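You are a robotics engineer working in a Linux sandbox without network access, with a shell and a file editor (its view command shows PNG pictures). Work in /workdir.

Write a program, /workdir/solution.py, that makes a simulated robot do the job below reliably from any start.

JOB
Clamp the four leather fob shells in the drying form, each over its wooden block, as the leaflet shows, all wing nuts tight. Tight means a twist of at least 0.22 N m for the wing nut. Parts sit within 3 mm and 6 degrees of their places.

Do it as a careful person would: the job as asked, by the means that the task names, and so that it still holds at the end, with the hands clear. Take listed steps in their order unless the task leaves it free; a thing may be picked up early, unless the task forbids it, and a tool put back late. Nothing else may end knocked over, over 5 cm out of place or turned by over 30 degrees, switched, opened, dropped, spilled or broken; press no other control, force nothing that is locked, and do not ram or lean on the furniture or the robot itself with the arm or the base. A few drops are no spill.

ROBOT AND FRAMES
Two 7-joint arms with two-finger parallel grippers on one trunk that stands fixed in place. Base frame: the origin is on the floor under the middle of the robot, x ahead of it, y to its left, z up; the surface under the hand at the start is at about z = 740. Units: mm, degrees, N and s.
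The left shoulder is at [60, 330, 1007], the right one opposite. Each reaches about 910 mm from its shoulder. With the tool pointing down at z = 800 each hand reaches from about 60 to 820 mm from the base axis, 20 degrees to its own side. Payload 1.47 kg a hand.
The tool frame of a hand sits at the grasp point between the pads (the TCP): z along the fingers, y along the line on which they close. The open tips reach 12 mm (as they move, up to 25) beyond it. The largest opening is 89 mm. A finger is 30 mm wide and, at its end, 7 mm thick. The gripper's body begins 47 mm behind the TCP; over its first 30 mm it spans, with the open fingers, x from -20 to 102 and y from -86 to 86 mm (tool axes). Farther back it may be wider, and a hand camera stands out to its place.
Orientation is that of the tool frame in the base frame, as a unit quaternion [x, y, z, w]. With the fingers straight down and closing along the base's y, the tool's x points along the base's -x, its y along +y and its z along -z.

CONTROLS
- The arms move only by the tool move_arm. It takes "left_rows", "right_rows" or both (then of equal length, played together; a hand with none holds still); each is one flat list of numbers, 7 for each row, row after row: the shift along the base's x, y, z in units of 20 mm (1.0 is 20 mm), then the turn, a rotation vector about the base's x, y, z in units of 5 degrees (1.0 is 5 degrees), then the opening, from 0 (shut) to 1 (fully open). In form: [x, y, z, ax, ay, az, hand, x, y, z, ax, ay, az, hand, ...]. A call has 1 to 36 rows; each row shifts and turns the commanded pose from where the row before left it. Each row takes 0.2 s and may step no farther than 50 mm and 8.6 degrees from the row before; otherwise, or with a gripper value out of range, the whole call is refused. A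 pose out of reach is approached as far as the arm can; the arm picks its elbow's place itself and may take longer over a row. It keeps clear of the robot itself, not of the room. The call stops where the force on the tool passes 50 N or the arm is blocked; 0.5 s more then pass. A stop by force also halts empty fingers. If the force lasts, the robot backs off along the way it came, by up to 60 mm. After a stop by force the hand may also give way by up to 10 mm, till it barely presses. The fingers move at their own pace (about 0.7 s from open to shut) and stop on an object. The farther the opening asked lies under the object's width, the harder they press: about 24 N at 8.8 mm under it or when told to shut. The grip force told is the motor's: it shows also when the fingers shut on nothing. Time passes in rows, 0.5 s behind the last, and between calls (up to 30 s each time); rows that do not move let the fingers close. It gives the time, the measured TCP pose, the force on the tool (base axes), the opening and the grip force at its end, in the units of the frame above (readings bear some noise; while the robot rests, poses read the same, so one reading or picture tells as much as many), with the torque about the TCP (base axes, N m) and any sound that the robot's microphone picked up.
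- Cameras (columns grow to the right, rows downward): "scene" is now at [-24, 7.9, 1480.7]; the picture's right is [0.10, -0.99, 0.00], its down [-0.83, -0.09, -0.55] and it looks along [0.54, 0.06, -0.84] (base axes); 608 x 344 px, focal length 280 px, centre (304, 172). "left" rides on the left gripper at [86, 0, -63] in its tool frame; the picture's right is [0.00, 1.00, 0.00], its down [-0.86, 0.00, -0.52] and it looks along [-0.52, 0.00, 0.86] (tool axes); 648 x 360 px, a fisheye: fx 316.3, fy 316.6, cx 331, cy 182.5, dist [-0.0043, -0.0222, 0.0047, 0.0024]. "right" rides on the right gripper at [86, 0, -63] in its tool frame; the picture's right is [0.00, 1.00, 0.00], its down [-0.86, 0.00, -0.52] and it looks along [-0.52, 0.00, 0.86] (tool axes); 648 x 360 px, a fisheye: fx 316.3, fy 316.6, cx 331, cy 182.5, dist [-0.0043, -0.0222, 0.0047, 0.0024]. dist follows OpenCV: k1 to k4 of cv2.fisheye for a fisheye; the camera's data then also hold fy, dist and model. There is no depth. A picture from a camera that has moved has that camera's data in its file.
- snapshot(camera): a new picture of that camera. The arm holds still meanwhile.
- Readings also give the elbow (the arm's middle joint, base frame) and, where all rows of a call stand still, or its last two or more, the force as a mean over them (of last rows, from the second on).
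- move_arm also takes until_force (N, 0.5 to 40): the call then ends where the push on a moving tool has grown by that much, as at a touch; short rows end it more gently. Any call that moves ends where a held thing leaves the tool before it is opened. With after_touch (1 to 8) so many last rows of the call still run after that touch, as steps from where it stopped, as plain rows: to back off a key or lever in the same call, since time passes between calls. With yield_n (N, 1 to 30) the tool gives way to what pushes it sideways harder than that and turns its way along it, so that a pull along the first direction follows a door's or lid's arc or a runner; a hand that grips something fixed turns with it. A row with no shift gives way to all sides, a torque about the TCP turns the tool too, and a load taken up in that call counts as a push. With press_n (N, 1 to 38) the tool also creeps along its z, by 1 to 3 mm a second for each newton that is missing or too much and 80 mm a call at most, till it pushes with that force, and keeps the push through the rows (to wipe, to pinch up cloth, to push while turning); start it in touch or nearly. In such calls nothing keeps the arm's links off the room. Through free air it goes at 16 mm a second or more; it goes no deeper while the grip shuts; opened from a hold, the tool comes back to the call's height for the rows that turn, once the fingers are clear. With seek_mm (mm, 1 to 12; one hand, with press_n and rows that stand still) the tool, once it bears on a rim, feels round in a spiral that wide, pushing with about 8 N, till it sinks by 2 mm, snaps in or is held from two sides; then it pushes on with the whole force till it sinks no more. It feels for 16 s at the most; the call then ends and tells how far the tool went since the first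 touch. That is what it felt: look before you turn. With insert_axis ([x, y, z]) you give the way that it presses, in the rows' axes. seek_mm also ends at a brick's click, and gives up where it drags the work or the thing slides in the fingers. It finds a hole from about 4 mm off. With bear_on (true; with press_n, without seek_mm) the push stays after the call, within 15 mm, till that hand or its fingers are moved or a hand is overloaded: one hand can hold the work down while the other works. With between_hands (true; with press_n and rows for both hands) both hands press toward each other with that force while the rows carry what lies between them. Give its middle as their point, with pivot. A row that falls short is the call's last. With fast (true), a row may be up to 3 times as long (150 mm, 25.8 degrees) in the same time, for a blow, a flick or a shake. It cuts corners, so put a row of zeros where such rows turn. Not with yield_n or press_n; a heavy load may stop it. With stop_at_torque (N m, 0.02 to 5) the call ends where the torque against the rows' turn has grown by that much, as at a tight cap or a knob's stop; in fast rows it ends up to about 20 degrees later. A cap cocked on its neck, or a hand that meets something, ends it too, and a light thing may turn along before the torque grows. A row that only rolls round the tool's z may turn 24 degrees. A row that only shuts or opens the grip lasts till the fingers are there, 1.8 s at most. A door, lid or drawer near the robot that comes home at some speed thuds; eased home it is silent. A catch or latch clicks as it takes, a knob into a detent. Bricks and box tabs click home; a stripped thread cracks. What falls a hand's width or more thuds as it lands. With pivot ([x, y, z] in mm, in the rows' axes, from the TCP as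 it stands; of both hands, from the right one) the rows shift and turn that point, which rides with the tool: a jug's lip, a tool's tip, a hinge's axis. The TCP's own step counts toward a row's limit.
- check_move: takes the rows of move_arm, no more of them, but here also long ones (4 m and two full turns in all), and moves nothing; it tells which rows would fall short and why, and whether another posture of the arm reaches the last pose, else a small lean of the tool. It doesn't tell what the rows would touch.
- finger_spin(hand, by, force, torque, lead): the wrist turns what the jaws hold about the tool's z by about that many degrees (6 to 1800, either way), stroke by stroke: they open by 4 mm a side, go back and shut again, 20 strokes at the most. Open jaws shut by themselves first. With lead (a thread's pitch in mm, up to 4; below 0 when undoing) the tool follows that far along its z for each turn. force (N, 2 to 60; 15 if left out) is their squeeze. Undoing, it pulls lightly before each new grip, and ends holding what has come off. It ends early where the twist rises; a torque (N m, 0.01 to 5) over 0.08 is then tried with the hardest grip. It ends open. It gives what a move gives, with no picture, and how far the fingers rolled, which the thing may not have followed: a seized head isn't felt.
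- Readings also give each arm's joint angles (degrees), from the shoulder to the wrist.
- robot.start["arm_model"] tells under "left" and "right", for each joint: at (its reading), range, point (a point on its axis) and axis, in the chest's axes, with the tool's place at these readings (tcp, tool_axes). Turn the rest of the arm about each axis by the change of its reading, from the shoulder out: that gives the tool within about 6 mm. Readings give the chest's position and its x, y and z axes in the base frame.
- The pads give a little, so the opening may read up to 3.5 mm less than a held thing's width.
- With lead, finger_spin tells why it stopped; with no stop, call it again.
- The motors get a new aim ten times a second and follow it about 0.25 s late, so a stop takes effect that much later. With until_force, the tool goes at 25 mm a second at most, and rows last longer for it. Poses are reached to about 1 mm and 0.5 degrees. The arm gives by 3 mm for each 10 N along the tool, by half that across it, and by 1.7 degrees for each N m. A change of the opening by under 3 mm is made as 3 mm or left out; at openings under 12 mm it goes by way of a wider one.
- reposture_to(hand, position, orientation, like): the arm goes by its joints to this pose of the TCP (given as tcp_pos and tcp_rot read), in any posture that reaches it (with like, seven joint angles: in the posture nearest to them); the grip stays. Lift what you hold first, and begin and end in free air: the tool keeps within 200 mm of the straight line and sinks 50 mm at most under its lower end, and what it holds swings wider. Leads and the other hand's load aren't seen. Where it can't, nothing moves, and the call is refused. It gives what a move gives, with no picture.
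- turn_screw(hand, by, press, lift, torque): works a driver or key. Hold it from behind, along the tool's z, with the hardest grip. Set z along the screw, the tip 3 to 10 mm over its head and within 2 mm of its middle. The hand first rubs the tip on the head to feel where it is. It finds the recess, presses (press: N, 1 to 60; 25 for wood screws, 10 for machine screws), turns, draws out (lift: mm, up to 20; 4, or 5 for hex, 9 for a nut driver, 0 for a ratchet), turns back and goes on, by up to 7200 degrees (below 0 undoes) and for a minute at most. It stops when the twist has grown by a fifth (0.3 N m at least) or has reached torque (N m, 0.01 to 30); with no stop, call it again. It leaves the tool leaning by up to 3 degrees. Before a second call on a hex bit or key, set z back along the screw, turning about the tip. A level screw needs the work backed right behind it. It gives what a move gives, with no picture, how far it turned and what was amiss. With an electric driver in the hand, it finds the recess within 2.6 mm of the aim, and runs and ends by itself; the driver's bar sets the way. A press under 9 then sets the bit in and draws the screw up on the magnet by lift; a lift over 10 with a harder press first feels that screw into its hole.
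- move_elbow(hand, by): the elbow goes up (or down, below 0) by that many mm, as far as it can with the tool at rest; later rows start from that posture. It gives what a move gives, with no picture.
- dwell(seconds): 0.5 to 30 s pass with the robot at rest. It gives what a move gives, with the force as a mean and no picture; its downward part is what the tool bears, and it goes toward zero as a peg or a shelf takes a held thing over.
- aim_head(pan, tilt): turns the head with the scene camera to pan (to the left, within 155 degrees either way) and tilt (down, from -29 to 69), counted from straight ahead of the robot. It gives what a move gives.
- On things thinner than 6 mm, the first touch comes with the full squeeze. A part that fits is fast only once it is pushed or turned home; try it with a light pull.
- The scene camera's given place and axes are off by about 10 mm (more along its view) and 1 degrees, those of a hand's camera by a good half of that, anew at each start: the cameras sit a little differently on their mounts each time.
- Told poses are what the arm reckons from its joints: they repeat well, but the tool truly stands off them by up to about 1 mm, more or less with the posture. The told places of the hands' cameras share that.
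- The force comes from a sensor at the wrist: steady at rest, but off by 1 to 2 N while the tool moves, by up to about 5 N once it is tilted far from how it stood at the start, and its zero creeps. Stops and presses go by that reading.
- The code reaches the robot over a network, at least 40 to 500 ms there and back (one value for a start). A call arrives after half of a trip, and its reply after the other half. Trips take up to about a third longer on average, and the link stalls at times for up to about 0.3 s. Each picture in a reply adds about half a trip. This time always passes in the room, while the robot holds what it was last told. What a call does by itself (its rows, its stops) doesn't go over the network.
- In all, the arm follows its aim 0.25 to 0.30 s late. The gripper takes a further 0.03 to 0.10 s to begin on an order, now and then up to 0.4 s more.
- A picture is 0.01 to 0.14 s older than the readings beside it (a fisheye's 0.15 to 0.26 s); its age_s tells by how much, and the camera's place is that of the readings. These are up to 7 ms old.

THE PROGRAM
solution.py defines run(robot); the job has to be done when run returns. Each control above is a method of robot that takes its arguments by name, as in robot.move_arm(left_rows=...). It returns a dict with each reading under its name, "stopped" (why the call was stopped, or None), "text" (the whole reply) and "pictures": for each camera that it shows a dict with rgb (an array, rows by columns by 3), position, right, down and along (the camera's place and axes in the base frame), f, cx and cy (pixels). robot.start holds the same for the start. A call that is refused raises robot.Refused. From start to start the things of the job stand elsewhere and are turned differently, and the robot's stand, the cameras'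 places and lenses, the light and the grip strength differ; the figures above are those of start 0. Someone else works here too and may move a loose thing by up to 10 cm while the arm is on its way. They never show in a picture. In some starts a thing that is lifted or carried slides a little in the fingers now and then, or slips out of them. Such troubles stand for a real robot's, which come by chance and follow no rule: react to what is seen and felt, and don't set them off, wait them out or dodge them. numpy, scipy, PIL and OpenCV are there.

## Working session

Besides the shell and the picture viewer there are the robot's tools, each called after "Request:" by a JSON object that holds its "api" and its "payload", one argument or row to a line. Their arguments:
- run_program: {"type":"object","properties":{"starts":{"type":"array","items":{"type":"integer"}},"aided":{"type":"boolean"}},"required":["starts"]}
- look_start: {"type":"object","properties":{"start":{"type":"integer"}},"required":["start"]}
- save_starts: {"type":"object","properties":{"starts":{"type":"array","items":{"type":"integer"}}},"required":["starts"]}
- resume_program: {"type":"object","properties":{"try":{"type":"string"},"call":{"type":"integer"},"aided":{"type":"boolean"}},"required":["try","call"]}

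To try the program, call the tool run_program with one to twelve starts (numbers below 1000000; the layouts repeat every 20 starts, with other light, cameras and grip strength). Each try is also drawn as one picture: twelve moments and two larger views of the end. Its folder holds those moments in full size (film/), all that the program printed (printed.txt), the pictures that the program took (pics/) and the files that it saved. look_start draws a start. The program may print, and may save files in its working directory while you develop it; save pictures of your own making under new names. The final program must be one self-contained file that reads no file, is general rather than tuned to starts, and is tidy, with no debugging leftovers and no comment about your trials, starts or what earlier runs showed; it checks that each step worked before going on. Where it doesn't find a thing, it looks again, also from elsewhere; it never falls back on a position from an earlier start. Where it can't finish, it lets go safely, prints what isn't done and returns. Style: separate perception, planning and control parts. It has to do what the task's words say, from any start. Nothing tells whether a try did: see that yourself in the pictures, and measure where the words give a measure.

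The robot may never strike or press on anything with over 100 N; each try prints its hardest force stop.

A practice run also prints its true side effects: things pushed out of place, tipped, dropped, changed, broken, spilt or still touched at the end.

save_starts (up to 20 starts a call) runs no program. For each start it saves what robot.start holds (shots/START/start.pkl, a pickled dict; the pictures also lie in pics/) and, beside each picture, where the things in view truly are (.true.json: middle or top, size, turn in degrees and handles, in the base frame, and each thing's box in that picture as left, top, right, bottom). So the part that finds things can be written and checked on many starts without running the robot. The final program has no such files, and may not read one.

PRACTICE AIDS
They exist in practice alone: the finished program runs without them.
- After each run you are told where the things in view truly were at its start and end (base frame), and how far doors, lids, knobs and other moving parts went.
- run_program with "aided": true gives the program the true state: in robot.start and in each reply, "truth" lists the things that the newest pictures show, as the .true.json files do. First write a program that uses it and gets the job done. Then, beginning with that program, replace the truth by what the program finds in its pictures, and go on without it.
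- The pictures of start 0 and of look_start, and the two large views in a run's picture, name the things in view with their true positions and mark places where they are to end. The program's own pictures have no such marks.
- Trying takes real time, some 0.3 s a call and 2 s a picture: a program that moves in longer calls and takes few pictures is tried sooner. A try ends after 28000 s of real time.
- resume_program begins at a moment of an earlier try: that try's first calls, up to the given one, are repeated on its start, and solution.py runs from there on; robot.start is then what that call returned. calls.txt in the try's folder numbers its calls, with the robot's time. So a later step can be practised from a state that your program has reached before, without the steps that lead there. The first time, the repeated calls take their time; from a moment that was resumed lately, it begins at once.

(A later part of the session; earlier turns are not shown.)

View /workdir/v/a.png

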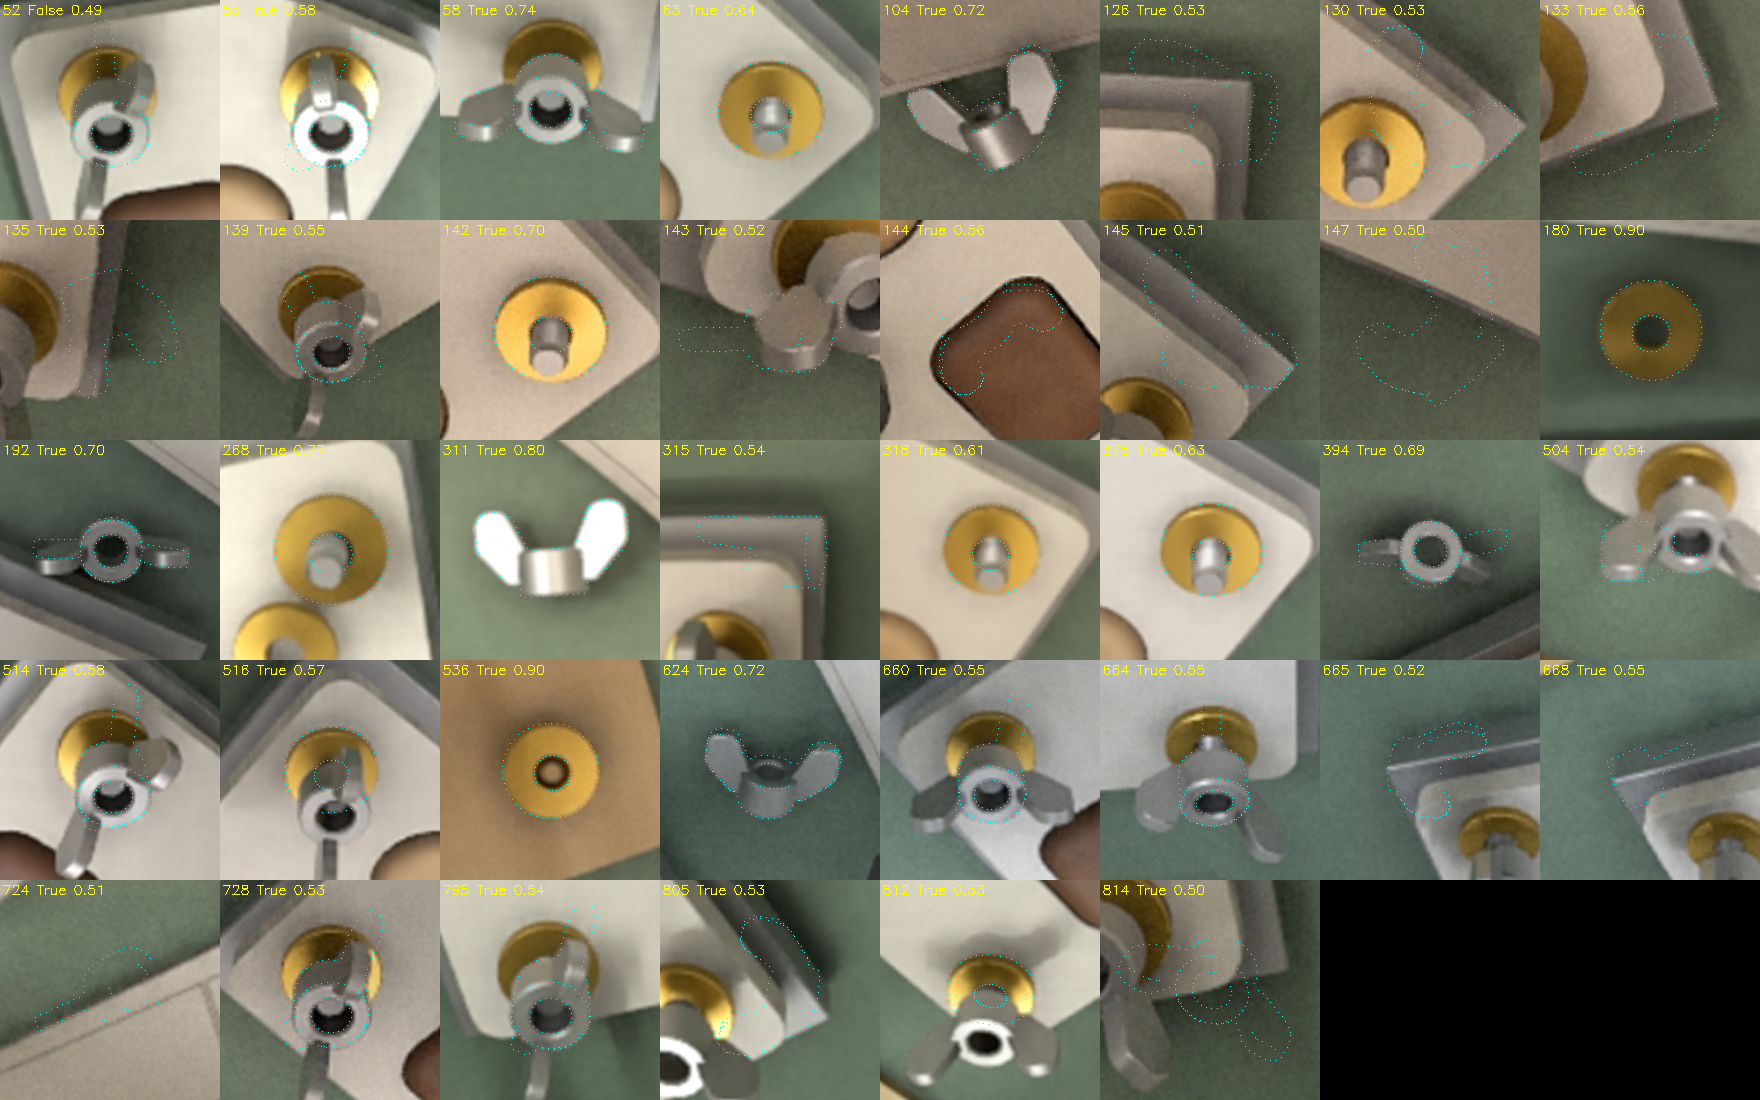

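```bash
cd /workdir && wc -l src/*.py && cat mk.sh && cat src/a_geometry.py src/b_shapes.py
```

```text
   106 src/a_geometry.py
   271 src/b_shapes.py
   567 src/c_perception.py
   524 src/d_planning.py
   143 src/e_control.py
   691 src/f_job.py
  2302 total
#!/bin/bash
# ./mk.sh            -> final program;  ./mk.sh x/hook.py ... -> with development parts
cd /workdir; cat src/[a-f]_*.py "$@" > solution.py; python3 -m py_compile solution.py && wc -l solution.py
"""Clamp four leather fob shells in the drying form.

The leaflet's order: blocks on their pins, shells over the blocks, clamp frame, washers, wing nuts.
Parts of this file: geometry, shapes, perception, planning, control, the job.
Units are mm, degrees and N. A pose is a 4 x 4 matrix in the base frame unless said otherwise.
"""
import contextlib
import copy
import functools
import itertools
from dataclasses import dataclass

import cv2
import numpy as np
from scipy.spatial.transform import Rotation

# ======================================================================================
# Geometry
# ======================================================================================

X, Y, Z = np.eye(3)


def turn(axis, degrees):
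    return Rotation.from_rotvec(np.radians(degrees) * np.asarray(axis, float)).as_matrix()


def from_rotvec(degrees):
    return cv2.Rodrigues(np.radians(np.asarray(degrees, float)))[0]


def to_rotvec(rotation):
    return np.degrees(Rotation.from_matrix(rotation).as_rotvec())


def pose(place=(0, 0, 0), rotation=None):
    result = np.eye(4)
    result[:3, 3] = place
    if rotation is not None:
        result[:3, :3] = rotation
    return result


def level_pose(x, y, z, yaw=0.0):
    return pose((x, y, z), turn(Z, yaw))


def inverse(T):
    return pose(-T[:3, :3].T @ T[:3, 3], T[:3, :3].T)


def carry(T, points):
    return np.asarray(points, float) @ T[:3, :3].T + T[:3, 3]


def shifted(T, shift):
    return pose(T[:3, 3] + shift, T[:3, :3])


def nudged(T, step):
    """T shifted by step[:3] and turned about its origin by step[3:], both along the outer axes."""
    return pose(T[:3, 3] + step[:3], from_rotvec(step[3:6]) @ T[:3, :3])


def difference(to, start):
    """The step that takes start to `to`, as nudged() reads it."""
    return np.r_[to[:3, 3] - start[:3, 3], to_rotvec(to[:3, :3] @ start[:3, :3].T)]


def norm(vector):
    return float(np.linalg.norm(vector))


def unit(vectors):
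    return np.divide(vectors, np.linalg.norm(vectors, axis=-1, keepdims=True) + 1e-12)


def wrap(degrees):
    return (degrees + 180.0) % 360.0 - 180.0


def azimuth(vector):
    return float(np.degrees(np.arctan2(vector[1], vector[0])))


def heading_vector(degrees):
    return turn(Z, degrees)[:, 0]


def angle_between(a, b):
    return float(np.degrees(np.arccos(np.clip(unit(a) @ unit(b), -1, 1))))


def tilt(T):
    return angle_between(T[:3, 2], Z)


def swing(a, b):
    """The smallest rotation that takes direction a to direction b."""
    return turn(unit(np.cross(a, b) + 1e-6 * X), angle_between(a, b))


def apart(A, B):
    """Level distance between two poses."""
    return norm(A[:2, 3] - B[:2, 3])



# ======================================================================================
# Shapes: what the parts look like and where they belong
# ======================================================================================

# Kinds of edge: a body's outline, the rim of a bright face, an engraved line, a corner of polished metal,
# a dark hole, a shaded wall.
OUTLINE, RIM, LINE, GLINT, HOLE, SHADE = range(6)


def outline(circles, grow=0.0, step=2.5):
    """Points and outward normals round the convex hull of circles (x, y, r), given anticlockwise."""
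    circles = np.array(circles, float)
    sides = [0.0]
    if len(circles) > 1:
        runs = np.roll(circles, -1, 0) - circles
        sides = np.arctan2(runs[:, 1], runs[:, 0]) - np.arccos(-runs[:, 2] / np.hypot(runs[:, 0], runs[:, 1]))
    points, normals = [], []
    for i, (x, y, r) in enumerate(circles):
        sweep = (sides[i] - sides[i - 1]) % (2 * np.pi) or 2 * np.pi
        count = int(max(sweep * r / step, sweep * 3) + 1)
        angles = sides[i - 1] + sweep * (np.arange(count) + 0.5) / count
        normals.append(np.c_[np.cos(angles), np.sin(angles)])
        points.append((x, y) + (r + grow) * normals[-1])
        if len(circles) > 1:
            side = np.array([np.cos(sides[i]), np.sin(sides[i])])
            ends = [c[:2] + (c[2] + grow) * side for c in (circles[i], circles[(i + 1) % len(circles)])]
            count = int(norm(ends[1] - ends[0]) / step + 1)
            points.append(np.linspace(*ends, 2 * count + 1)[1::2])
            normals.append(np.tile(side, (count, 1)))
    return np.vstack(points), np.vstack(normals)


def oblong(length, width, radius):
    corners = ((1, 1), (-1, 1), (-1, -1), (1, -1))
    return [(i * (length / 2 - radius), j * (width / 2 - radius), radius) for i, j in corners]


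def disc(radius, x=0.0, y=0.0):
    return [(x, y, radius)]


def placed(circles, T):
    return [(*carry(T, (x, y, 0))[:2], r) for x, y, r in circles]


def at_height(points, z):
    return np.c_[points, np.full(len(points), z)]


def solid(circles, profile):
    """A convex body as a stack of outlines; the profile lists (height, growth)."""
    return np.vstack([at_height(outline(circles, grow)[0], z) for z, grow in profile])


def box(xs, ys, zs, step=1000.0):
    """The corners of a box, or points all through it at about the given step."""
    runs = [np.linspace(low, high, int(np.ceil((high - low) / step)) + 1) for low, high in (xs, ys, zs)]
    return np.array(list(itertools.product(*runs)))


def domed(bottom, top, fillet, grow=0.0):
    angles = np.radians([0, 20, 40, 60, 75, 90])
    return [(bottom, grow)] + [(top - fillet * (1 - np.sin(a)), grow - fillet * (1 - np.cos(a))) for a in angles]


def mark(circles, z, style, grow=0.0, face=1, cut_out=False, step=2.5, axes=np.eye(3)):
    """An edge round a flat face, as rows of point, outward direction, the face's normal, and style."""
    points, normals = outline(circles, grow, step)
    vectors = at_height(points, z), at_height(-normals if cut_out else normals, 0), at_height(0 * points, face)
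    return np.column_stack([rows @ axes.T for rows in vectors] + [np.full(len(points), style)])


@dataclass(eq=False)
class Shape:
    """Convex bodies, the edges that show on them, and how the thing lies and is held."""

    name: str
    colour: np.ndarray
    bodies: list
    marks: list = ()
    drawn: list = None  # The bodies whose outlines show; all, if left out.
    dome: np.ndarray = None  # A body that shows dark against the others too.
    sunk_to: float = -np.inf  # No outline shows below this height.
    period: float = 360  # It looks the same after this turn about its z.
    usual_sides: tuple = ((0, 0, -1),)  # The sides on which it is laid out,
    other_sides: tuple = ()  # those on which it may land,
    rare_sides: tuple = ()  # and those on which it stays only by luck, or where it leans on something.
    topple: float = 70  # Let go at this tilt or less, it falls upright.
    on_side: tuple = ()  # The best tilt at which to let it go so that it stays on its side, and the slack in that.
    waist: tuple = (0, 0, 0)  # The point between the pads,
    grip_height: float = 0  # the height of the fingertips over its foot,
    closings: tuple = ((90, 0),)  # and the headings along which the fingers may close, with their costs.

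    def __post_init__(self):
        self.drawn = self.bodies if self.drawn is None else self.drawn
        self.marks = np.vstack([np.zeros((0, 10)), *self.marks])
        self.points = np.vstack(self.bodies)
        self.middle = (self.points.min(0) + self.points.max(0)) / 2
        self.radius = np.linalg.norm(self.points[:, :2], axis=1).max()

    def bottom(self, T):
        return carry(T, self.points)[:, 2].min()

    def centre(self, T):
        return carry(T, self.middle)

    def resting(self, rotation, level, place=(0, 0)):
        """The pose in which the shape, so turned, rests on that level with its middle over the place."""
        T = pose(-rotation @ self.middle, rotation)
        return shifted(T, (place[0], place[1], level - self.bottom(T)))

    def twins(self, T):
        """The poses in which the shape looks just as it does at T."""
        return [T @ level_pose(0, 0, 0, yaw) for yaw in np.arange(0, 360, self.period)]

    def twin_nearest(self, T, other):
        return max(self.twins(T), key=lambda twin: twin[:3, 0] @ other[:3, 0])


# Colours are (log red / green, log green / blue), counted from the colour of the mat.
MAT, GREY, WOOD, TAN, BROWN, BRASS = np.array(
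    [(0, 0), (0.19, -0.14), (0.37, 0.21), (0.38, 0.14), (0.54, 0.10), (0.43, 0.62)])

FOOTPRINT = {"square": oblong(52, 33, 7), "oval": [(-10.0, 0, 17.4), (16.6, 0, 13.0)]}
PIN_OFFSET = {"square": 10.0, "oval": 15.0}
PERIOD = {"square": 180, "oval": 360}
WAIST = {"square": (0, 0, 7), "oval": (-8, 0, 7)}
LONG_SIDES = {"square": ((0, 1, 0),), "oval": ((0.17, 1, 0), (0.17, -1, 0))}

# The origin of the base is in the middle of its top face, that of every other shape in its underside.
BASE_THICKNESS, FLANGE, FRAME_THICKNESS, WASHER_THICKNESS = 16.0, 3.0, 10.0, 4.0
PIN_RADIUS, PIN_HEIGHT, STUD_HEIGHT, BLOCK_HEIGHT, SHELL_HEIGHT = 2.6, 10.0, 29.2, 14.0, 17.0
HUB_RADIUS, HUB_HEIGHT, WING_SPAN, WING_THICKNESS, LEAD_IN, THREAD_PITCH = 8.3, 11.0, 38.0, 3.4, 5.0, 1.25
FRAME_TOP = FLANGE + FRAME_THICKNESS
WASHER_TOP = FRAME_TOP + WASHER_THICKNESS
SEATS = [("oval", level_pose(44, -34, 0)), ("square", level_pose(45, 34, 0)),
         ("oval", level_pose(-44, 34, 0, 180)), ("square", level_pose(-45, -34, 0))]
STUDS = [(108, 45), (-108, -45), (108, -45), (-108, 45)]


def block_shape(form):
    marks = [mark(disc(3.1, x), z, HOLE, face=face, step=1.0)
             for x in (-PIN_OFFSET[form], PIN_OFFSET[form]) for z, face in ((BLOCK_HEIGHT, 1), (0, -1))]
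    return Shape(form + " block", WOOD, [solid(FOOTPRINT[form], domed(0, BLOCK_HEIGHT, 5.3))], marks,
                 period=PERIOD[form], other_sides=((0, 0, 1), *LONG_SIDES[form]), rare_sides=((1, 0, 0), (-1, 0, 0)),
                 topple=60, on_side=(92, 2), waist=WAIST[form], grip_height=3.5, closings=((90, 0), (0, 3)))


def shell_shape(form):
    flange = solid(FOOTPRINT[form], [(0, 13.1), (FLANGE, 13.1)])
    dome = solid(FOOTPRINT[form], [(FLANGE, 4.3)] + domed(FLANGE, SHELL_HEIGHT, 8.0, 3.0))
    hollow = mark(FOOTPRINT[form], 0, HOLE, grow=0.5, face=-1)
    return Shape(form + " shell", BROWN if form == "square" else TAN, [flange, dome], [hollow], dome=dome,
                 period=PERIOD[form], other_sides=((0, 0, 1),), topple=73,
                 waist=WAIST[form], grip_height=1.0, closings=((90, 0), (0, 3)))


def stud_body(x, y):
    return solid(disc(3.9, x, y), [(0, 0), (STUD_HEIGHT - 0.8, 0), (STUD_HEIGHT, -0.7)])


def base_shape():
    plate = oblong(260, 150, 0.3)
    pins = [solid(placed(disc(PIN_RADIUS, x), seat), domed(0, PIN_HEIGHT, 1.5))
            for form, seat in SEATS for x in (-PIN_OFFSET[form], PIN_OFFSET[form])]
    marks = [mark(plate, 0, RIM, step=3.0)] + [mark(placed(FOOTPRINT[form], seat), 0, LINE) for form, seat in SEATS]
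    bodies = [solid(plate, [(-BASE_THICKNESS, 0), (0, 0)])] + pins + [stud_body(x, y) for x, y in STUDS]
    return Shape("base", GREY, bodies, marks, drawn=pins, period=180)


def frame_shape():
    plate, top = oblong(250, 135, 7.7), FRAME_THICKNESS
    knob = solid(disc(10.5), [(top, -2), (top + 13, 0), (top + 28, 0)])
    marks = [mark(plate, top, RIM, step=3.0)]
    marks += [mark(placed(FOOTPRINT[form], seat), top, RIM, grow=4.6, cut_out=True) for form, seat in SEATS]
    marks += [mark(disc(4.6, x, y), top, RIM, cut_out=True) for x, y in STUDS]
    return Shape("frame", GREY, [solid(plate, [(0, 0), (top, 0)]), knob], marks, drawn=[], period=180,
                 grip_height=top + 5, closings=((90, 0), (60, 2), (120, 2), (0, 4)))


def washer_shape():
    body = solid(disc(12.1), [(0, -0.4), (0.5, 0), (WASHER_THICKNESS - 0.5, 0), (WASHER_THICKNESS, -0.4)])
    holes = [mark(disc(4.5), z, HOLE, face=face, step=1.0) for z, face in ((WASHER_THICKNESS, 1), (0, -1))]
    return Shape("washer", BRASS, [body], holes, period=30, other_sides=((0, 1, -1.2), (0, 1, -0.45)),
                 grip_height=-1.5, closings=tuple((heading, 0) for heading in range(0, 180, 30)))


def nut_shape():
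    wing = np.array([(7, 3.2), (10.6, 3.2), (17.3, 9.8), (19, 13), (19, 19.4), (16.6, 22), (12.4, 22),
                     (10.4, 20.5), (6.4, 11.5)])
    half = WING_THICKNESS / 2
    wings = [np.vstack([np.c_[side * wing[:, 0], np.full(len(wing), y), wing[:, 1]] for y in (-half, half)])
             for side in (-1, 1)]
    hub = solid(disc(HUB_RADIUS), [(0, 0), (HUB_HEIGHT, -0.2)])
    ends = [mark(disc(radius), z, GLINT, face=face, cut_out=radius < 5, step=1.2)
            for radius in (4.3, HUB_RADIUS - 0.3) for z, face in ((HUB_HEIGHT - 0.3, 1), (0, -1))]
    flanks = np.vstack([mark(at_height(wing, 0), half * face, GLINT, face=face, axes=turn(Z, yaw) @ turn(X, 90))
                        for face in (1, -1) for yaw in (0, 180)])
    marks = ends + [flanks[np.abs(flanks[:, 0]) > HUB_RADIUS]]
    return Shape("wing nut", GREY, [hub] + wings, marks, period=180,
                 usual_sides=((0, 0, -1), (0, 1, 0), (0, 1, 0.6)), other_sides=((0, 0, 1),),
                 rare_sides=tuple(itertools.product((-0.5, 0.5), (1,), (-0.6, 0, 0.5))), topple=28,
                 on_side=(90, 20), waist=(0, 0, 16), grip_height=8.0, closings=((0, 0),))


def leaflet_shape():
    """A sheet that leans back on a prop; the origin is in the middle of its foot, and x points behind it."""
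    half, run, height, depth = 212, 153, 265, 205
    sheet = np.array([(x, y, z) for y in (-half, half) for x, z in ((0, 0), (run, height))], float)
    slices = [box((run * low, depth), (-half, half), (height * low, height * (low + 0.025)))
              for low in np.arange(0, 1, 0.025)]
    return Shape("leaflet", GREY, slices, drawn=[sheet])


BLOCK = {form: block_shape(form) for form in FOOTPRINT}
SHELL = {form: shell_shape(form) for form in FOOTPRINT}
BASE, FRAME, WASHER, NUT, LEAFLET = base_shape(), frame_shape(), washer_shape(), nut_shape(), leaflet_shape()
STUD = Shape("stud", GREY, [stud_body(0, 0)], [mark(disc(3.2), STUD_HEIGHT, OUTLINE, step=1.0)], sunk_to=WASHER_TOP + 2)
FITTINGS = Shape("pins and studs", GREY, BASE.bodies[1:])
SMALL_PARTS = [*BLOCK.values(), *SHELL.values(), WASHER, NUT]


@dataclass(eq=False)
class Place:
    """Where a part belongs in the base's frame, and how far over that it meets what guides it."""

    shape: Shape
    pose: np.ndarray
    entry: float
    on_stud: bool = False

    def poses(self):
        return (WASHER if self.on_stud else self.shape).twins(self.pose)


STEPS = {
    "blocks": [Place(BLOCK[form], seat, PIN_HEIGHT) for form, seat in SEATS],
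    "shells": [Place(SHELL[form], seat, BLOCK_HEIGHT) for form, seat in SEATS],
    "frame": [Place(FRAME, level_pose(0, 0, FLANGE), STUD_HEIGHT - FLANGE)],
    "washers": [Place(WASHER, level_pose(x, y, FRAME_TOP), STUD_HEIGHT - FRAME_TOP, True) for x, y in STUDS],
    "wing nuts": [Place(NUT, level_pose(x, y, STUD_HEIGHT - LEAD_IN), LEAD_IN, True) for x, y in STUDS],
}
PLACES = [place for step in STEPS.values() for place in step]

FULL_GAP = 88.8


def fingertip(gap):
    """How far the tips reach beyond the TCP: the fingers swing on arms."""
    return float(np.interp(gap, (0, 18, 27, 40, 53, 71, 89), (24.4, 25.2, 25.0, 24.1, 22.5, 18.3, 12.3)))


@functools.lru_cache(None)
def finger_bodies(gap, step=1000.0):
    """The two fingers in the tool frame."""
    tip, half = fingertip(gap), gap / 2
    finger = [box((-15, 15), (half, half + 7), (tip - 24, tip), step),
              box((-15, 15), (half, half + 13), (tip - 52, tip - 22), 2 * step),
              box((-18, 18), (max(half - 12, 0), half + 24), (-50, tip - 50), 3 * step)]
    return finger + [body * (1, -1, 1) for body in finger]


def finger_points(gap):
    return np.vstack(finger_bodies(round(gap), 5.0))


# The hand behind its fingers, in the tool frame: linkage, camera, palm and wrist.
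HAND_POINTS = np.vstack([box((-20, 20), (-78, 78), (-85, -47), 16), box((62, 102), (-24, 24), (-90, -47), 12),
                         box((-42, 42), (-68, 68), (-150, -85), 22), box((-50, 50), (-50, 50), (-300, -150), 25)])
```

```bash
cd /workdir && sed -n 1,420p src/c_perception.py
```

```text
# ======================================================================================
# Perception: shapes are found by colour, then laid onto the edges in the pictures
# ======================================================================================

CAMERA_MOUNT = pose((86.1, 0, -63), turn(Y, -31.15) @ turn(Z, 90))

# Spreads of a guessed pose: x, y, z in mm, turns about them in degrees.
LOOSE = (10, 10, 5, 8, 8, 15)
LEVEL = (20, 20, 1, 0.01, 0.01, 6)


def blur(image, sigma):
    return cv2.GaussianBlur(image, (0, 0), sigma)


def sample(image, pixels):
    pixels = pixels.astype(np.float32)
    return cv2.remap(image, pixels[..., 0], pixels[..., 1], cv2.INTER_LINEAR, borderMode=cv2.BORDER_REPLICATE)


def fill_hull(image, pixels, value):
    cv2.fillConvexPoly(image, cv2.convexHull(np.round(pixels).astype(np.int32)), value)


def round_kernel(size):
    return cv2.getStructuringElement(cv2.MORPH_ELLIPSE, (size, size))


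class Grid:
    """A level map whose columns run along x and whose rows run along y."""

    def __init__(self, low, high, cell):
        self.low, self.cell = np.array(low[:2], float), cell
        self.columns, self.rows = ((np.array(high[:2]) - self.low) / cell + 1).astype(int)

    def pixels(self, points):
        return (np.asarray(points)[..., :2] - self.low) / self.cell

    def places(self, pixels):
        return np.asarray(pixels) * self.cell + self.low

    def all_places(self, z):
        places = self.places(np.dstack(np.meshgrid(np.arange(self.columns), np.arange(self.rows))))
        return np.dstack([places, np.full(places.shape[:2], z)])


TABLE_HEIGHT = 740.0
WORK_AREA = Grid((330, -450), (800, 450), 5.0)


class Optics:
    """What is learnt about one camera: how it sits on its mount, and how it shows the mat."""

    def __init__(self):
        self.correction = np.eye(4)
        self.mat_samples = []

    def learn_mat(self, tones):
        """Take a sample of the mat's colour from tones of the work area, where it is the least red of large things."""
        colours = tones[tones[:, 0] > np.log(30), 1:]
        if len(colours) > 1000:
            colour = np.median(colours[colours[:, 0] <= np.quantile(colours[:, 0], 0.15)], axis=0)
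            for _ in range(3):
                colour = np.median(colours[np.linalg.norm(colours - colour, axis=1) < 0.08], axis=0)
            self.mat_samples.append(colour)

    @property
    def mat_colour(self):
        return np.median(self.mat_samples or [(-0.13, 0.24)], axis=0)


class View:
    """One picture with its camera. The gap of the fingers is given for a hand's camera."""

    def __init__(self, picture, optics, gap=None):
        axes = np.column_stack([picture["right"], picture["down"], picture["along"]])
        self.told = pose(picture["position"], Rotation.from_matrix(axes).as_matrix())
        self.tool = self.told @ inverse(CAMERA_MOUNT)
        self.optics, self.gap = optics, gap
        self.focal = np.array([picture["f"], picture.get("fy", picture["f"])])
        self.centre = np.array([picture["cx"], picture["cy"]])
        self.fisheye = picture["dist"] if picture.get("model") == "fisheye" else None
        self.rgb = blur(picture["rgb"].astype(np.float32), 0.7)
        self.glare = self.rgb[..., 1] > 245
        self.rgb *= max(95 / (self.rgb.mean() + 1), 1)
        self.size = np.array(self.rgb.shape[1::-1])
        logs = np.log(blur(self.rgb, 0.7) + 4)
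        self.tones = np.dstack([logs[..., 1], logs[..., 0] - logs[..., 1], logs[..., 1] - logs[..., 2]])
        if len(optics.mat_samples) < 7:
            tones, known = self.from_above(WORK_AREA, TABLE_HEIGHT)
            optics.learn_mat(tones[known])
        self.tones[..., 1:] -= optics.mat_colour
        self.tones[..., 2] = np.minimum(self.tones[..., 2], BRASS[1])  # Cameras differ widely in how deep yellow shows.

    @property
    def camera(self):
        return self.told @ self.optics.correction

    @property
    def eye(self):
        return self.camera[:3, 3]

    def project(self, points, camera=None):
        camera = self.camera if camera is None else camera
        seen = (np.asarray(points) - camera[:3, 3]) @ camera[:3, :3]
        if self.fisheye is None:
            return seen[..., :2] / np.maximum(seen[..., 2:], 1) * self.focal + self.centre
        radius = np.linalg.norm(seen[..., :2], axis=-1, keepdims=True) + 1e-9
        angle = np.arctan2(radius, seen[..., 2:])
        bent = angle * np.polyval(np.r_[self.fisheye[::-1], 1], np.minimum(angle, 1.4) ** 2)
        return seen[..., :2] * bent / radius * self.focal + self.centre

    def on_level(self, pixels, z):
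        """Where the lines of sight through these pixels meet the level z."""
        plane = (np.asarray(pixels, float) - self.centre) / self.focal
        bent = np.linalg.norm(plane, axis=-1, keepdims=True) + 1e-9
        angle = np.arctan(bent)
        if self.fisheye is not None:
            for _ in range(8):
                angle = bent / np.polyval(np.r_[self.fisheye[::-1], 1], angle ** 2)
        rays = np.concatenate([plane * np.sin(angle) / bent, np.cos(angle)], -1) @ self.camera[:3, :3].T
        return self.eye + rays * (z - self.eye[2]) / np.minimum(rays[..., 2:], -1e-3)

    def border(self):
        mask = np.ones(self.size[::-1], np.uint8)
        mask[1:-1, 1:-1] = 0
        if self.gap is not None:
            columns, rows = np.meshgrid(np.arange(self.size[0]), np.arange(self.size[1]))
            mask[np.hypot(columns - self.centre[0], rows - self.centre[1]) > self.focal[0]] = 1
        return mask

    def hidden(self, covers=()):
        """Mask of what the picture's border, the fingers and the covers (shape, pose) hide."""
        mask = self.border.copy()
        bodies = [carry(T, body) for shape, T in covers for body in shape.bodies]
        if self.gap is not None:
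            bodies += [carry(self.tool, body) for body in finger_bodies(round(self.gap))]
        for body in bodies:
            fill_hull(mask, self.project(body), 1)
        return cv2.dilate(mask, round_kernel(7)).astype(np.float32)

    def from_above(self, grid, z, covers=()):
        """The tones of the level z on a grid, and where they are known."""
        pixels = self.project(grid.all_places(z))
        return sample(self.tones, pixels), sample(self.hidden(covers), pixels) < 0.5


class Overhead:
    """A view redrawn as from straight above its camera, true to scale on the level z."""

    def __init__(self, view, grid, z, covers):
        self.eye, self.grid, self.z = view.eye, grid, z
        self.tones, self.known = view.from_above(grid, z, covers)
        scaled = self.tones * np.float32((1, 3, 2))
        dx, dy = (cv2.Sobel(scaled, -1, i, 1 - i) / 8 for i in (1, 0))
        across = [np.linalg.norm(dx * np.cos(a) + dy * np.sin(a), axis=2) for a in np.arange(8) * np.pi / 8]
        edges = [np.tanh(np.maximum(across[k] - across[k - 4], 0) / 0.05).astype(np.float32) for k in range(8)]
        self.edges = np.array([np.where(self.known, blur(cv2.dilate(edge, round_kernel(3)), 0.7), np.float32(0.25))
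                               for edge in edges])

    def project(self, points):
        return self.grid.pixels(self.eye + (points - self.eye) * (self.z - self.eye[2]) / (points - self.eye)[..., 2:])

    def likeness(self, colour, radius):
        """How much of the colour there is near each cell, from 0 to 1."""
        like = np.exp(-0.5 * np.square((self.tones[..., 1:] - colour) / 0.09).sum(2)) * self.known
        size = radius / self.grid.cell
        return cv2.dilate(blur(like.astype(np.float32), size / 5), round_kernel(int(size / 3) * 2 + 1))


def edge_normals(corners):
    sides = np.roll(corners, -1, 0) - corners
    return unit(np.c_[sides[:, 1], -sides[:, 0]])


def mirrors_ceiling(sight, normals):
    """Whether polished faces, seen from the directions `sight`, show the bright ceiling rather than the table."""
    facing = (sight * normals).sum(1)
    return (facing > 0) & (2 * facing * normals[:, 2] > sight[:, 2])


def visible_marks(shape, T, view):
    """The marks that face the view, as rows of point, normal in the picture, and style."""
    points, styles = shape.marks[:, :3], shape.marks[:, 9]
    places, outward, faces = carry(T, points), shape.marks[:, 3:6] @ T[:3, :3].T, shape.marks[:, 6:9] @ T[:3, :3].T
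    sight = unit(view.eye - places)
    contrast = np.where(styles == GLINT, 1 * mirrors_ceiling(sight, faces) - mirrors_ceiling(sight, outward), 1)
    tangents = view.project(places + 0.1 * np.cross(faces, outward)) - view.project(places)
    normals = unit(np.c_[-tangents[:, 1], tangents[:, 0]]) * contrast[:, None]
    return np.c_[points, normals, styles][((sight * faces).sum(1) > 0.3) & (contrast != 0)]


def contour(shape, T, view, step=3.0):
    """The shape's edges as the view would show them: points of the shape, normals in the picture, styles."""
    hulls = []
    for body in shape.drawn:
        pixels = view.project(carry(T, body))
        order = cv2.convexHull(pixels.astype(np.float32), returnPoints=False)[:, 0]
        hulls.append((body[order], pixels[order]))
    rows, from_top = [], (view.eye - T[:3, 3]) @ T[:3, 2] > 0
    for body, (points, corners) in zip(shape.drawn, hulls):
        lengths = np.linalg.norm(np.roll(corners, -1, 0) - corners, axis=1)
        run = np.r_[0, np.cumsum(lengths)]
        along = np.arange(step / 2, run[-1], step)
        side = np.searchsorted(run, along) - 1
        share = ((along - run[side]) / lengths[side])[:, None]
        between = points[side] + share * (np.roll(points, -1, 0) - points)[side]
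        pixels = corners[side] + share * (np.roll(corners, -1, 0) - corners)[side]
        outside = np.ones(len(side), bool)
        for _, other in hulls:
            if other is not corners:
                normals = edge_normals(other)
                outside &= (pixels @ normals.T - (other * normals).sum(1)).max(1) > 1
        shown = (outside | (body is shape.dome and from_top)) & (between[:, 2] > shape.sunk_to)
        rows.append(np.c_[between, edge_normals(corners)[side], np.where(outside, OUTLINE, SHADE)][shown])
    rows.append(visible_marks(shape, T, view))
    rows = np.vstack(rows)
    return rows[:, :3], rows[:, 3:5], rows[:, 5].astype(int)


class Edges:
    """For each visible point of a shape's contour, the best edge of the picture within `reach` pixels."""

    def __init__(self, shape, T, view, hidden, reach):
        points, normals, styles = contour(shape, T, view)
        pixels = view.project(carry(T, points))
        visible = sample(hidden, pixels[:, None])[:, 0] < 0.5 if len(points) else np.zeros(0, bool)
        self.view, self.total = view, len(points)
        self.points, self.normals, self.styles = points[visible], normals[visible], styles[visible]
        self.found, self.strength = pixels[visible], np.zeros(visible.sum())
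        if visible.any():
            self._search(reach)

    def _search(self, reach):
        offsets = np.arange(-reach - 2.5, reach + 2.51, 0.5)
        colours = sample(self.view.rgb, self.found[:, None] + offsets[:, None] * self.normals[:, None])
        colours /= colours.mean(1, keepdims=True) + 12
        change = colours[:, 6:-2] - colours[:, 2:-6]
        brighter = change.mean(2)
        hue = np.hypot(change[..., 0] - change[..., 1], 0.7 * (change[..., 1] - change[..., 2]))
        groove = ((colours[:, 8:] + colours[:, :-8]) / 2 - colours[:, 4:-4]).mean(2)
        slope, contrast = (colours[:, 8:] - colours[:, :-8]).mean(2), np.hypot(brighter, 3 * hue)
        by_style = [contrast, -brighter, 2 * groove, 3 * hue - brighter, brighter, slope]
        response = np.choose(self.styles[:, None], by_style)
        offsets = offsets[4:-4]
        peak = (response[:, 1:-1] >= response[:, :-2]) & (response[:, 1:-1] > response[:, 2:])
        merit = np.where(peak, response[:, 1:-1], 0) * np.exp(-0.5 * (offsets[1:-1] / reach) ** 2)
        best, index = merit.argmax(1) + 1, np.arange(len(merit))
        before, top, after = (response[index, best + k] for k in (-1, 0, 1))
        fine = np.clip((after - before) / (2 * np.maximum(2 * top - before - after, 1e-6)), -1, 1)
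        self.found = self.found + (offsets[best] + 0.5 * fine)[:, None] * self.normals
        self.strength = np.where(merit.max(1) > 0, np.clip((top - 0.025) / 0.1, 0, 1), 0)

    def misses(self, T, camera=None):
        return ((self.view.project(carry(T, self.points), camera) - self.found) * self.normals).sum(1)

    def agreement(self, T):
        return np.sqrt(self.strength) * np.exp(-0.5 * (self.misses(T) / np.where(self.styles == SHADE, 2, 1)) ** 2)


def robust_step(misses, weights, offset, spread, softness):
    """Gauss-Newton step for misses(step), drawn toward -offset with the given spread."""
    step, probe = np.zeros(len(offset)), 0.02
    start = misses(step)
    slopes = np.column_stack([(misses(probe * axis) - start) / probe for axis in np.eye(len(step))])
    prior = np.diag(1 / np.square(np.asarray(spread, float)))
    for _ in range(6):
        weighted = slopes.T * weights / (1 + ((start + slopes @ step) / softness) ** 2)
        step = -np.linalg.solve(weighted @ slopes + prior, weighted @ start + prior @ offset)
    return step


class Sighting:
    """A fitted pose, with the shares of its outer and inner contour that lie on edges of the pictures."""

    def __init__(self, shape, T, quality=0.0, detail=0.0, visible=0.0, sight=Z):
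        self.shape, self.pose, self.quality, self.detail, self.visible = shape, T, quality, detail, visible
        self.sight = sight  # The direction from which it was seen, along which the pose is least sure.

    @property
    def centre(self):
        return self.shape.centre(self.pose)

    def moved(self, shift):
        return Sighting(self.shape, shifted(self.pose, shift), self.quality, self.detail, self.visible, self.sight)

    @property
    def merit(self):
        return self.quality * (0.6 + 0.4 * self.detail) * min(self.visible + 0.4, 1)


def fit(shape, guess, views, spread, reaches=(6, 4, 2, 2), covers=(), axes=np.eye(3), start=None):
    """Lay the shape onto the views. The spread of the guess is given along `axes`.

    As the cameras' places are not exact, a line of sight may pass that of the last view by a small skew.
    """
    both_axes = np.kron(np.eye(2), axes)
    hidden = [view.hidden(covers) for view in views]
    T, skew = guess if start is None else start, 0.0
    asides = [unit(np.cross(view.eye - views[-1].eye, T[:3, 3] - view.eye)) for view in views]

    def poses(step=np.zeros(7)):
        return [shifted(nudged(T, both_axes @ step[:6]), (skew + step[6]) * aside) for aside in asides]

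    for reach in reaches:
        edges = [Edges(shape, P, view, mask, reach) for P, view, mask in zip(poses(), views, hidden)]
        weights = np.concatenate([e.strength * np.where(e.styles == SHADE, 0.15, 1) for e in edges])
        step = robust_step(lambda s: np.concatenate([e.misses(P) for e, P in zip(edges, poses(s))]), weights,
                           np.r_[both_axes.T @ difference(T, guess), skew], (*spread, 0.5), max(reach / 3, 0.7))
        T, skew = nudged(T, both_axes @ step[:6]), skew + step[6]
    agreements = [e.agreement(P) for e, P in zip(edges, poses())]
    outer = [a[e.styles < HOLE] for a, e in zip(agreements, edges)]
    inner = np.concatenate([a[e.styles >= HOLE] for a, e in zip(agreements, edges)])
    return Sighting(shape, T, quality=min((a.mean() for a in outer if len(a) >= 10), default=0.0),
                    detail=inner.mean() if len(inner) >= 10 else 0.8,
                    visible=max(len(e.points) / max(e.total, 1) for e in edges), sight=unit(views[-1].eye - T[:3, 3]))


def fit_thoroughly(shape, guess, views, spread, reaches=(6, 4, 2, 2), **options):
    """fit(), begun anew from jolts of the best pose so far, as edges that lie close are easily mistaken."""
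    best = fit(shape, guess, views, spread, reaches, **options)
    jolts = np.diag([1.5, 1.5, 1.5, 7, 7, 7])
    for jolt in np.vstack([jolts, -jolts])[::-1]:
        if best.quality < 0.8:
            other = fit(shape, guess, views, spread, (3, 2, 2), start=nudged(best.pose, jolt), **options)
            best = other if other.merit > best.merit + 0.01 else best
    return best


def tempered(sighting, guess, view, covers):
    """The fitted pose, drawn back to the guess in each direction that only a few, far or slanting edges vouch for."""
    T = sighting.pose
    edges = Edges(sighting.shape, T, view, view.hidden(covers), 2)
    step = robust_step(lambda s: edges.misses(nudged(T, s)), edges.agreement(T), difference(T, guess),
                       (0.2, 0.2, 0.3, 0.01, 0.01, 0.2), softness=100)
    return nudged(T, step)


def search(shape, sides, view, middle, span, covers=(), count=16, yaws=None):
    """Rough poses, best first, in which the shape may rest on one of the sides within the span round the middle."""
    z, tile = middle[2] + min(shape.middle[2], 7), 64
    cell = 1.4 * (view.eye[2] - z) / view.focal[0]
    margin, tiles = int(2.2 * shape.radius / cell + 8), int(2 * span / cell / tile + 1)
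    half = (tiles * tile / 2 + margin) * cell
    grid = Grid(np.subtract(middle, half), np.add(middle, half), cell)
    top = Overhead(view, grid, z, covers)
    likeness = top.likeness(shape.colour, shape.radius)
    windows = np.lib.stride_tricks.sliding_window_view(top.edges, (tile, tile), axis=(1, 2))
    yaw_step = np.clip(np.degrees(4 * cell / shape.radius), 3, 20)
    rests = [shape.resting(turn(Z, yaw) @ swing(side, -Z), middle[2]) for side in sides
             for yaw in np.arange(*(yaws or (0, 360 if any(side[:2]) else shape.period)), yaw_step)]
    best, which = np.zeros(likeness.shape, np.float32), np.zeros(likeness.shape, int)
    for corner in margin + tile * np.array(list(np.ndindex(tiles, tiles))):
        area = np.s_[corner[1]:corner[1] + tile, corner[0]:corner[0] + tile]
        if likeness[area].max() < 0.3:
            continue
        scores = []
        for rest in rests:
            T = shifted(rest, (*grid.places(corner + tile // 2), 0))
            points, normals, _ = contour(shape, T, top, step=2.0)
            keep = slice(None, None, len(points) // 120 + 1)
            starts = np.round(top.project(carry(T, points[keep]))).astype(int) - tile // 2
            columns, rows = np.clip(starts, 0, np.array(windows.shape[2:0:-1]) - 1).T
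            direction = np.round(np.arctan2(normals[keep, 1], normals[keep, 0]) / (np.pi / 8)).astype(int) % 8
            scores.append(windows[direction, rows, columns].mean(0))
        best[area], which[area] = np.max(scores, 0) * np.minimum(likeness[area] / 0.4, 1), np.argmax(scores, 0)
    found = []
    while len(found) < count and best.max() > 0.3:
        row, column = np.unravel_index(best.argmax(), best.shape)
        found.append(shifted(rests[which[row, column]], (*grid.places((column, row)), 0)))
        cv2.circle(best, (int(column), int(row)), int(0.2 * shape.radius / cell + 2), 0, -1)
    return found


def looks_right(sighting, view, covers=(), on_table=False):
    """Whether the picture has the shape's colour within its outline.

    A wing nut shows it only where it glints. A washer may glare, and is no patch of a larger yellow thing.
    """
    shape, mask = sighting.shape, np.zeros(view.size[::-1], np.uint8)
    for body in shape.bodies:
        fill_hull(mask, view.project(carry(sighting.pose, body)), 1)
    shown = view.hidden(covers) < 0.5
    inside = cv2.erode(mask, round_kernel(3)) > 0
    around = cv2.dilate(mask, round_kernel(31 if shape is WASHER else 15)) > cv2.dilate(mask, round_kernel(7))
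    unlike = np.linalg.norm(view.tones[..., 1:] - shape.colour, axis=2)

    def share(pixels, area):
        return np.sum(pixels & area & shown) / max(np.sum(area & shown), 1)

    if shape is WASHER:
        return share((unlike < 0.3) | view.glare, inside) > 0.45 and share(unlike < 0.2, around) < 0.2
    if shape is NUT:
        return share(unlike < 0.14, inside) > 0.15 + 1.5 * on_table * share(unlike < 0.14, around)
    return share(unlike < 0.14, inside) > 0.45


def overlap(a, b):
    """Whether two sightings cannot both be true."""
    if (a.shape is FRAME) != (b.shape is FRAME):
        return False
    return norm((a.centre - b.centre)[:2]) < 0.55 * (a.shape.radius + b.shape.radius)


def distinct(sightings):
    """The best of each group of sightings that overlap."""
    kept = []
    for sighting in sorted(sightings, key=lambda s: -s.merit):
        if not any(overlap(sighting, other) for other in kept):
            kept.append(sighting)
    return kept


def spot(shapes, view, middle, span, covers, any_side=True, on_table=True):
    """The loose parts that a view shows within the span round the middle, which also gives their level."""
    found = []
    for shape in shapes:
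```

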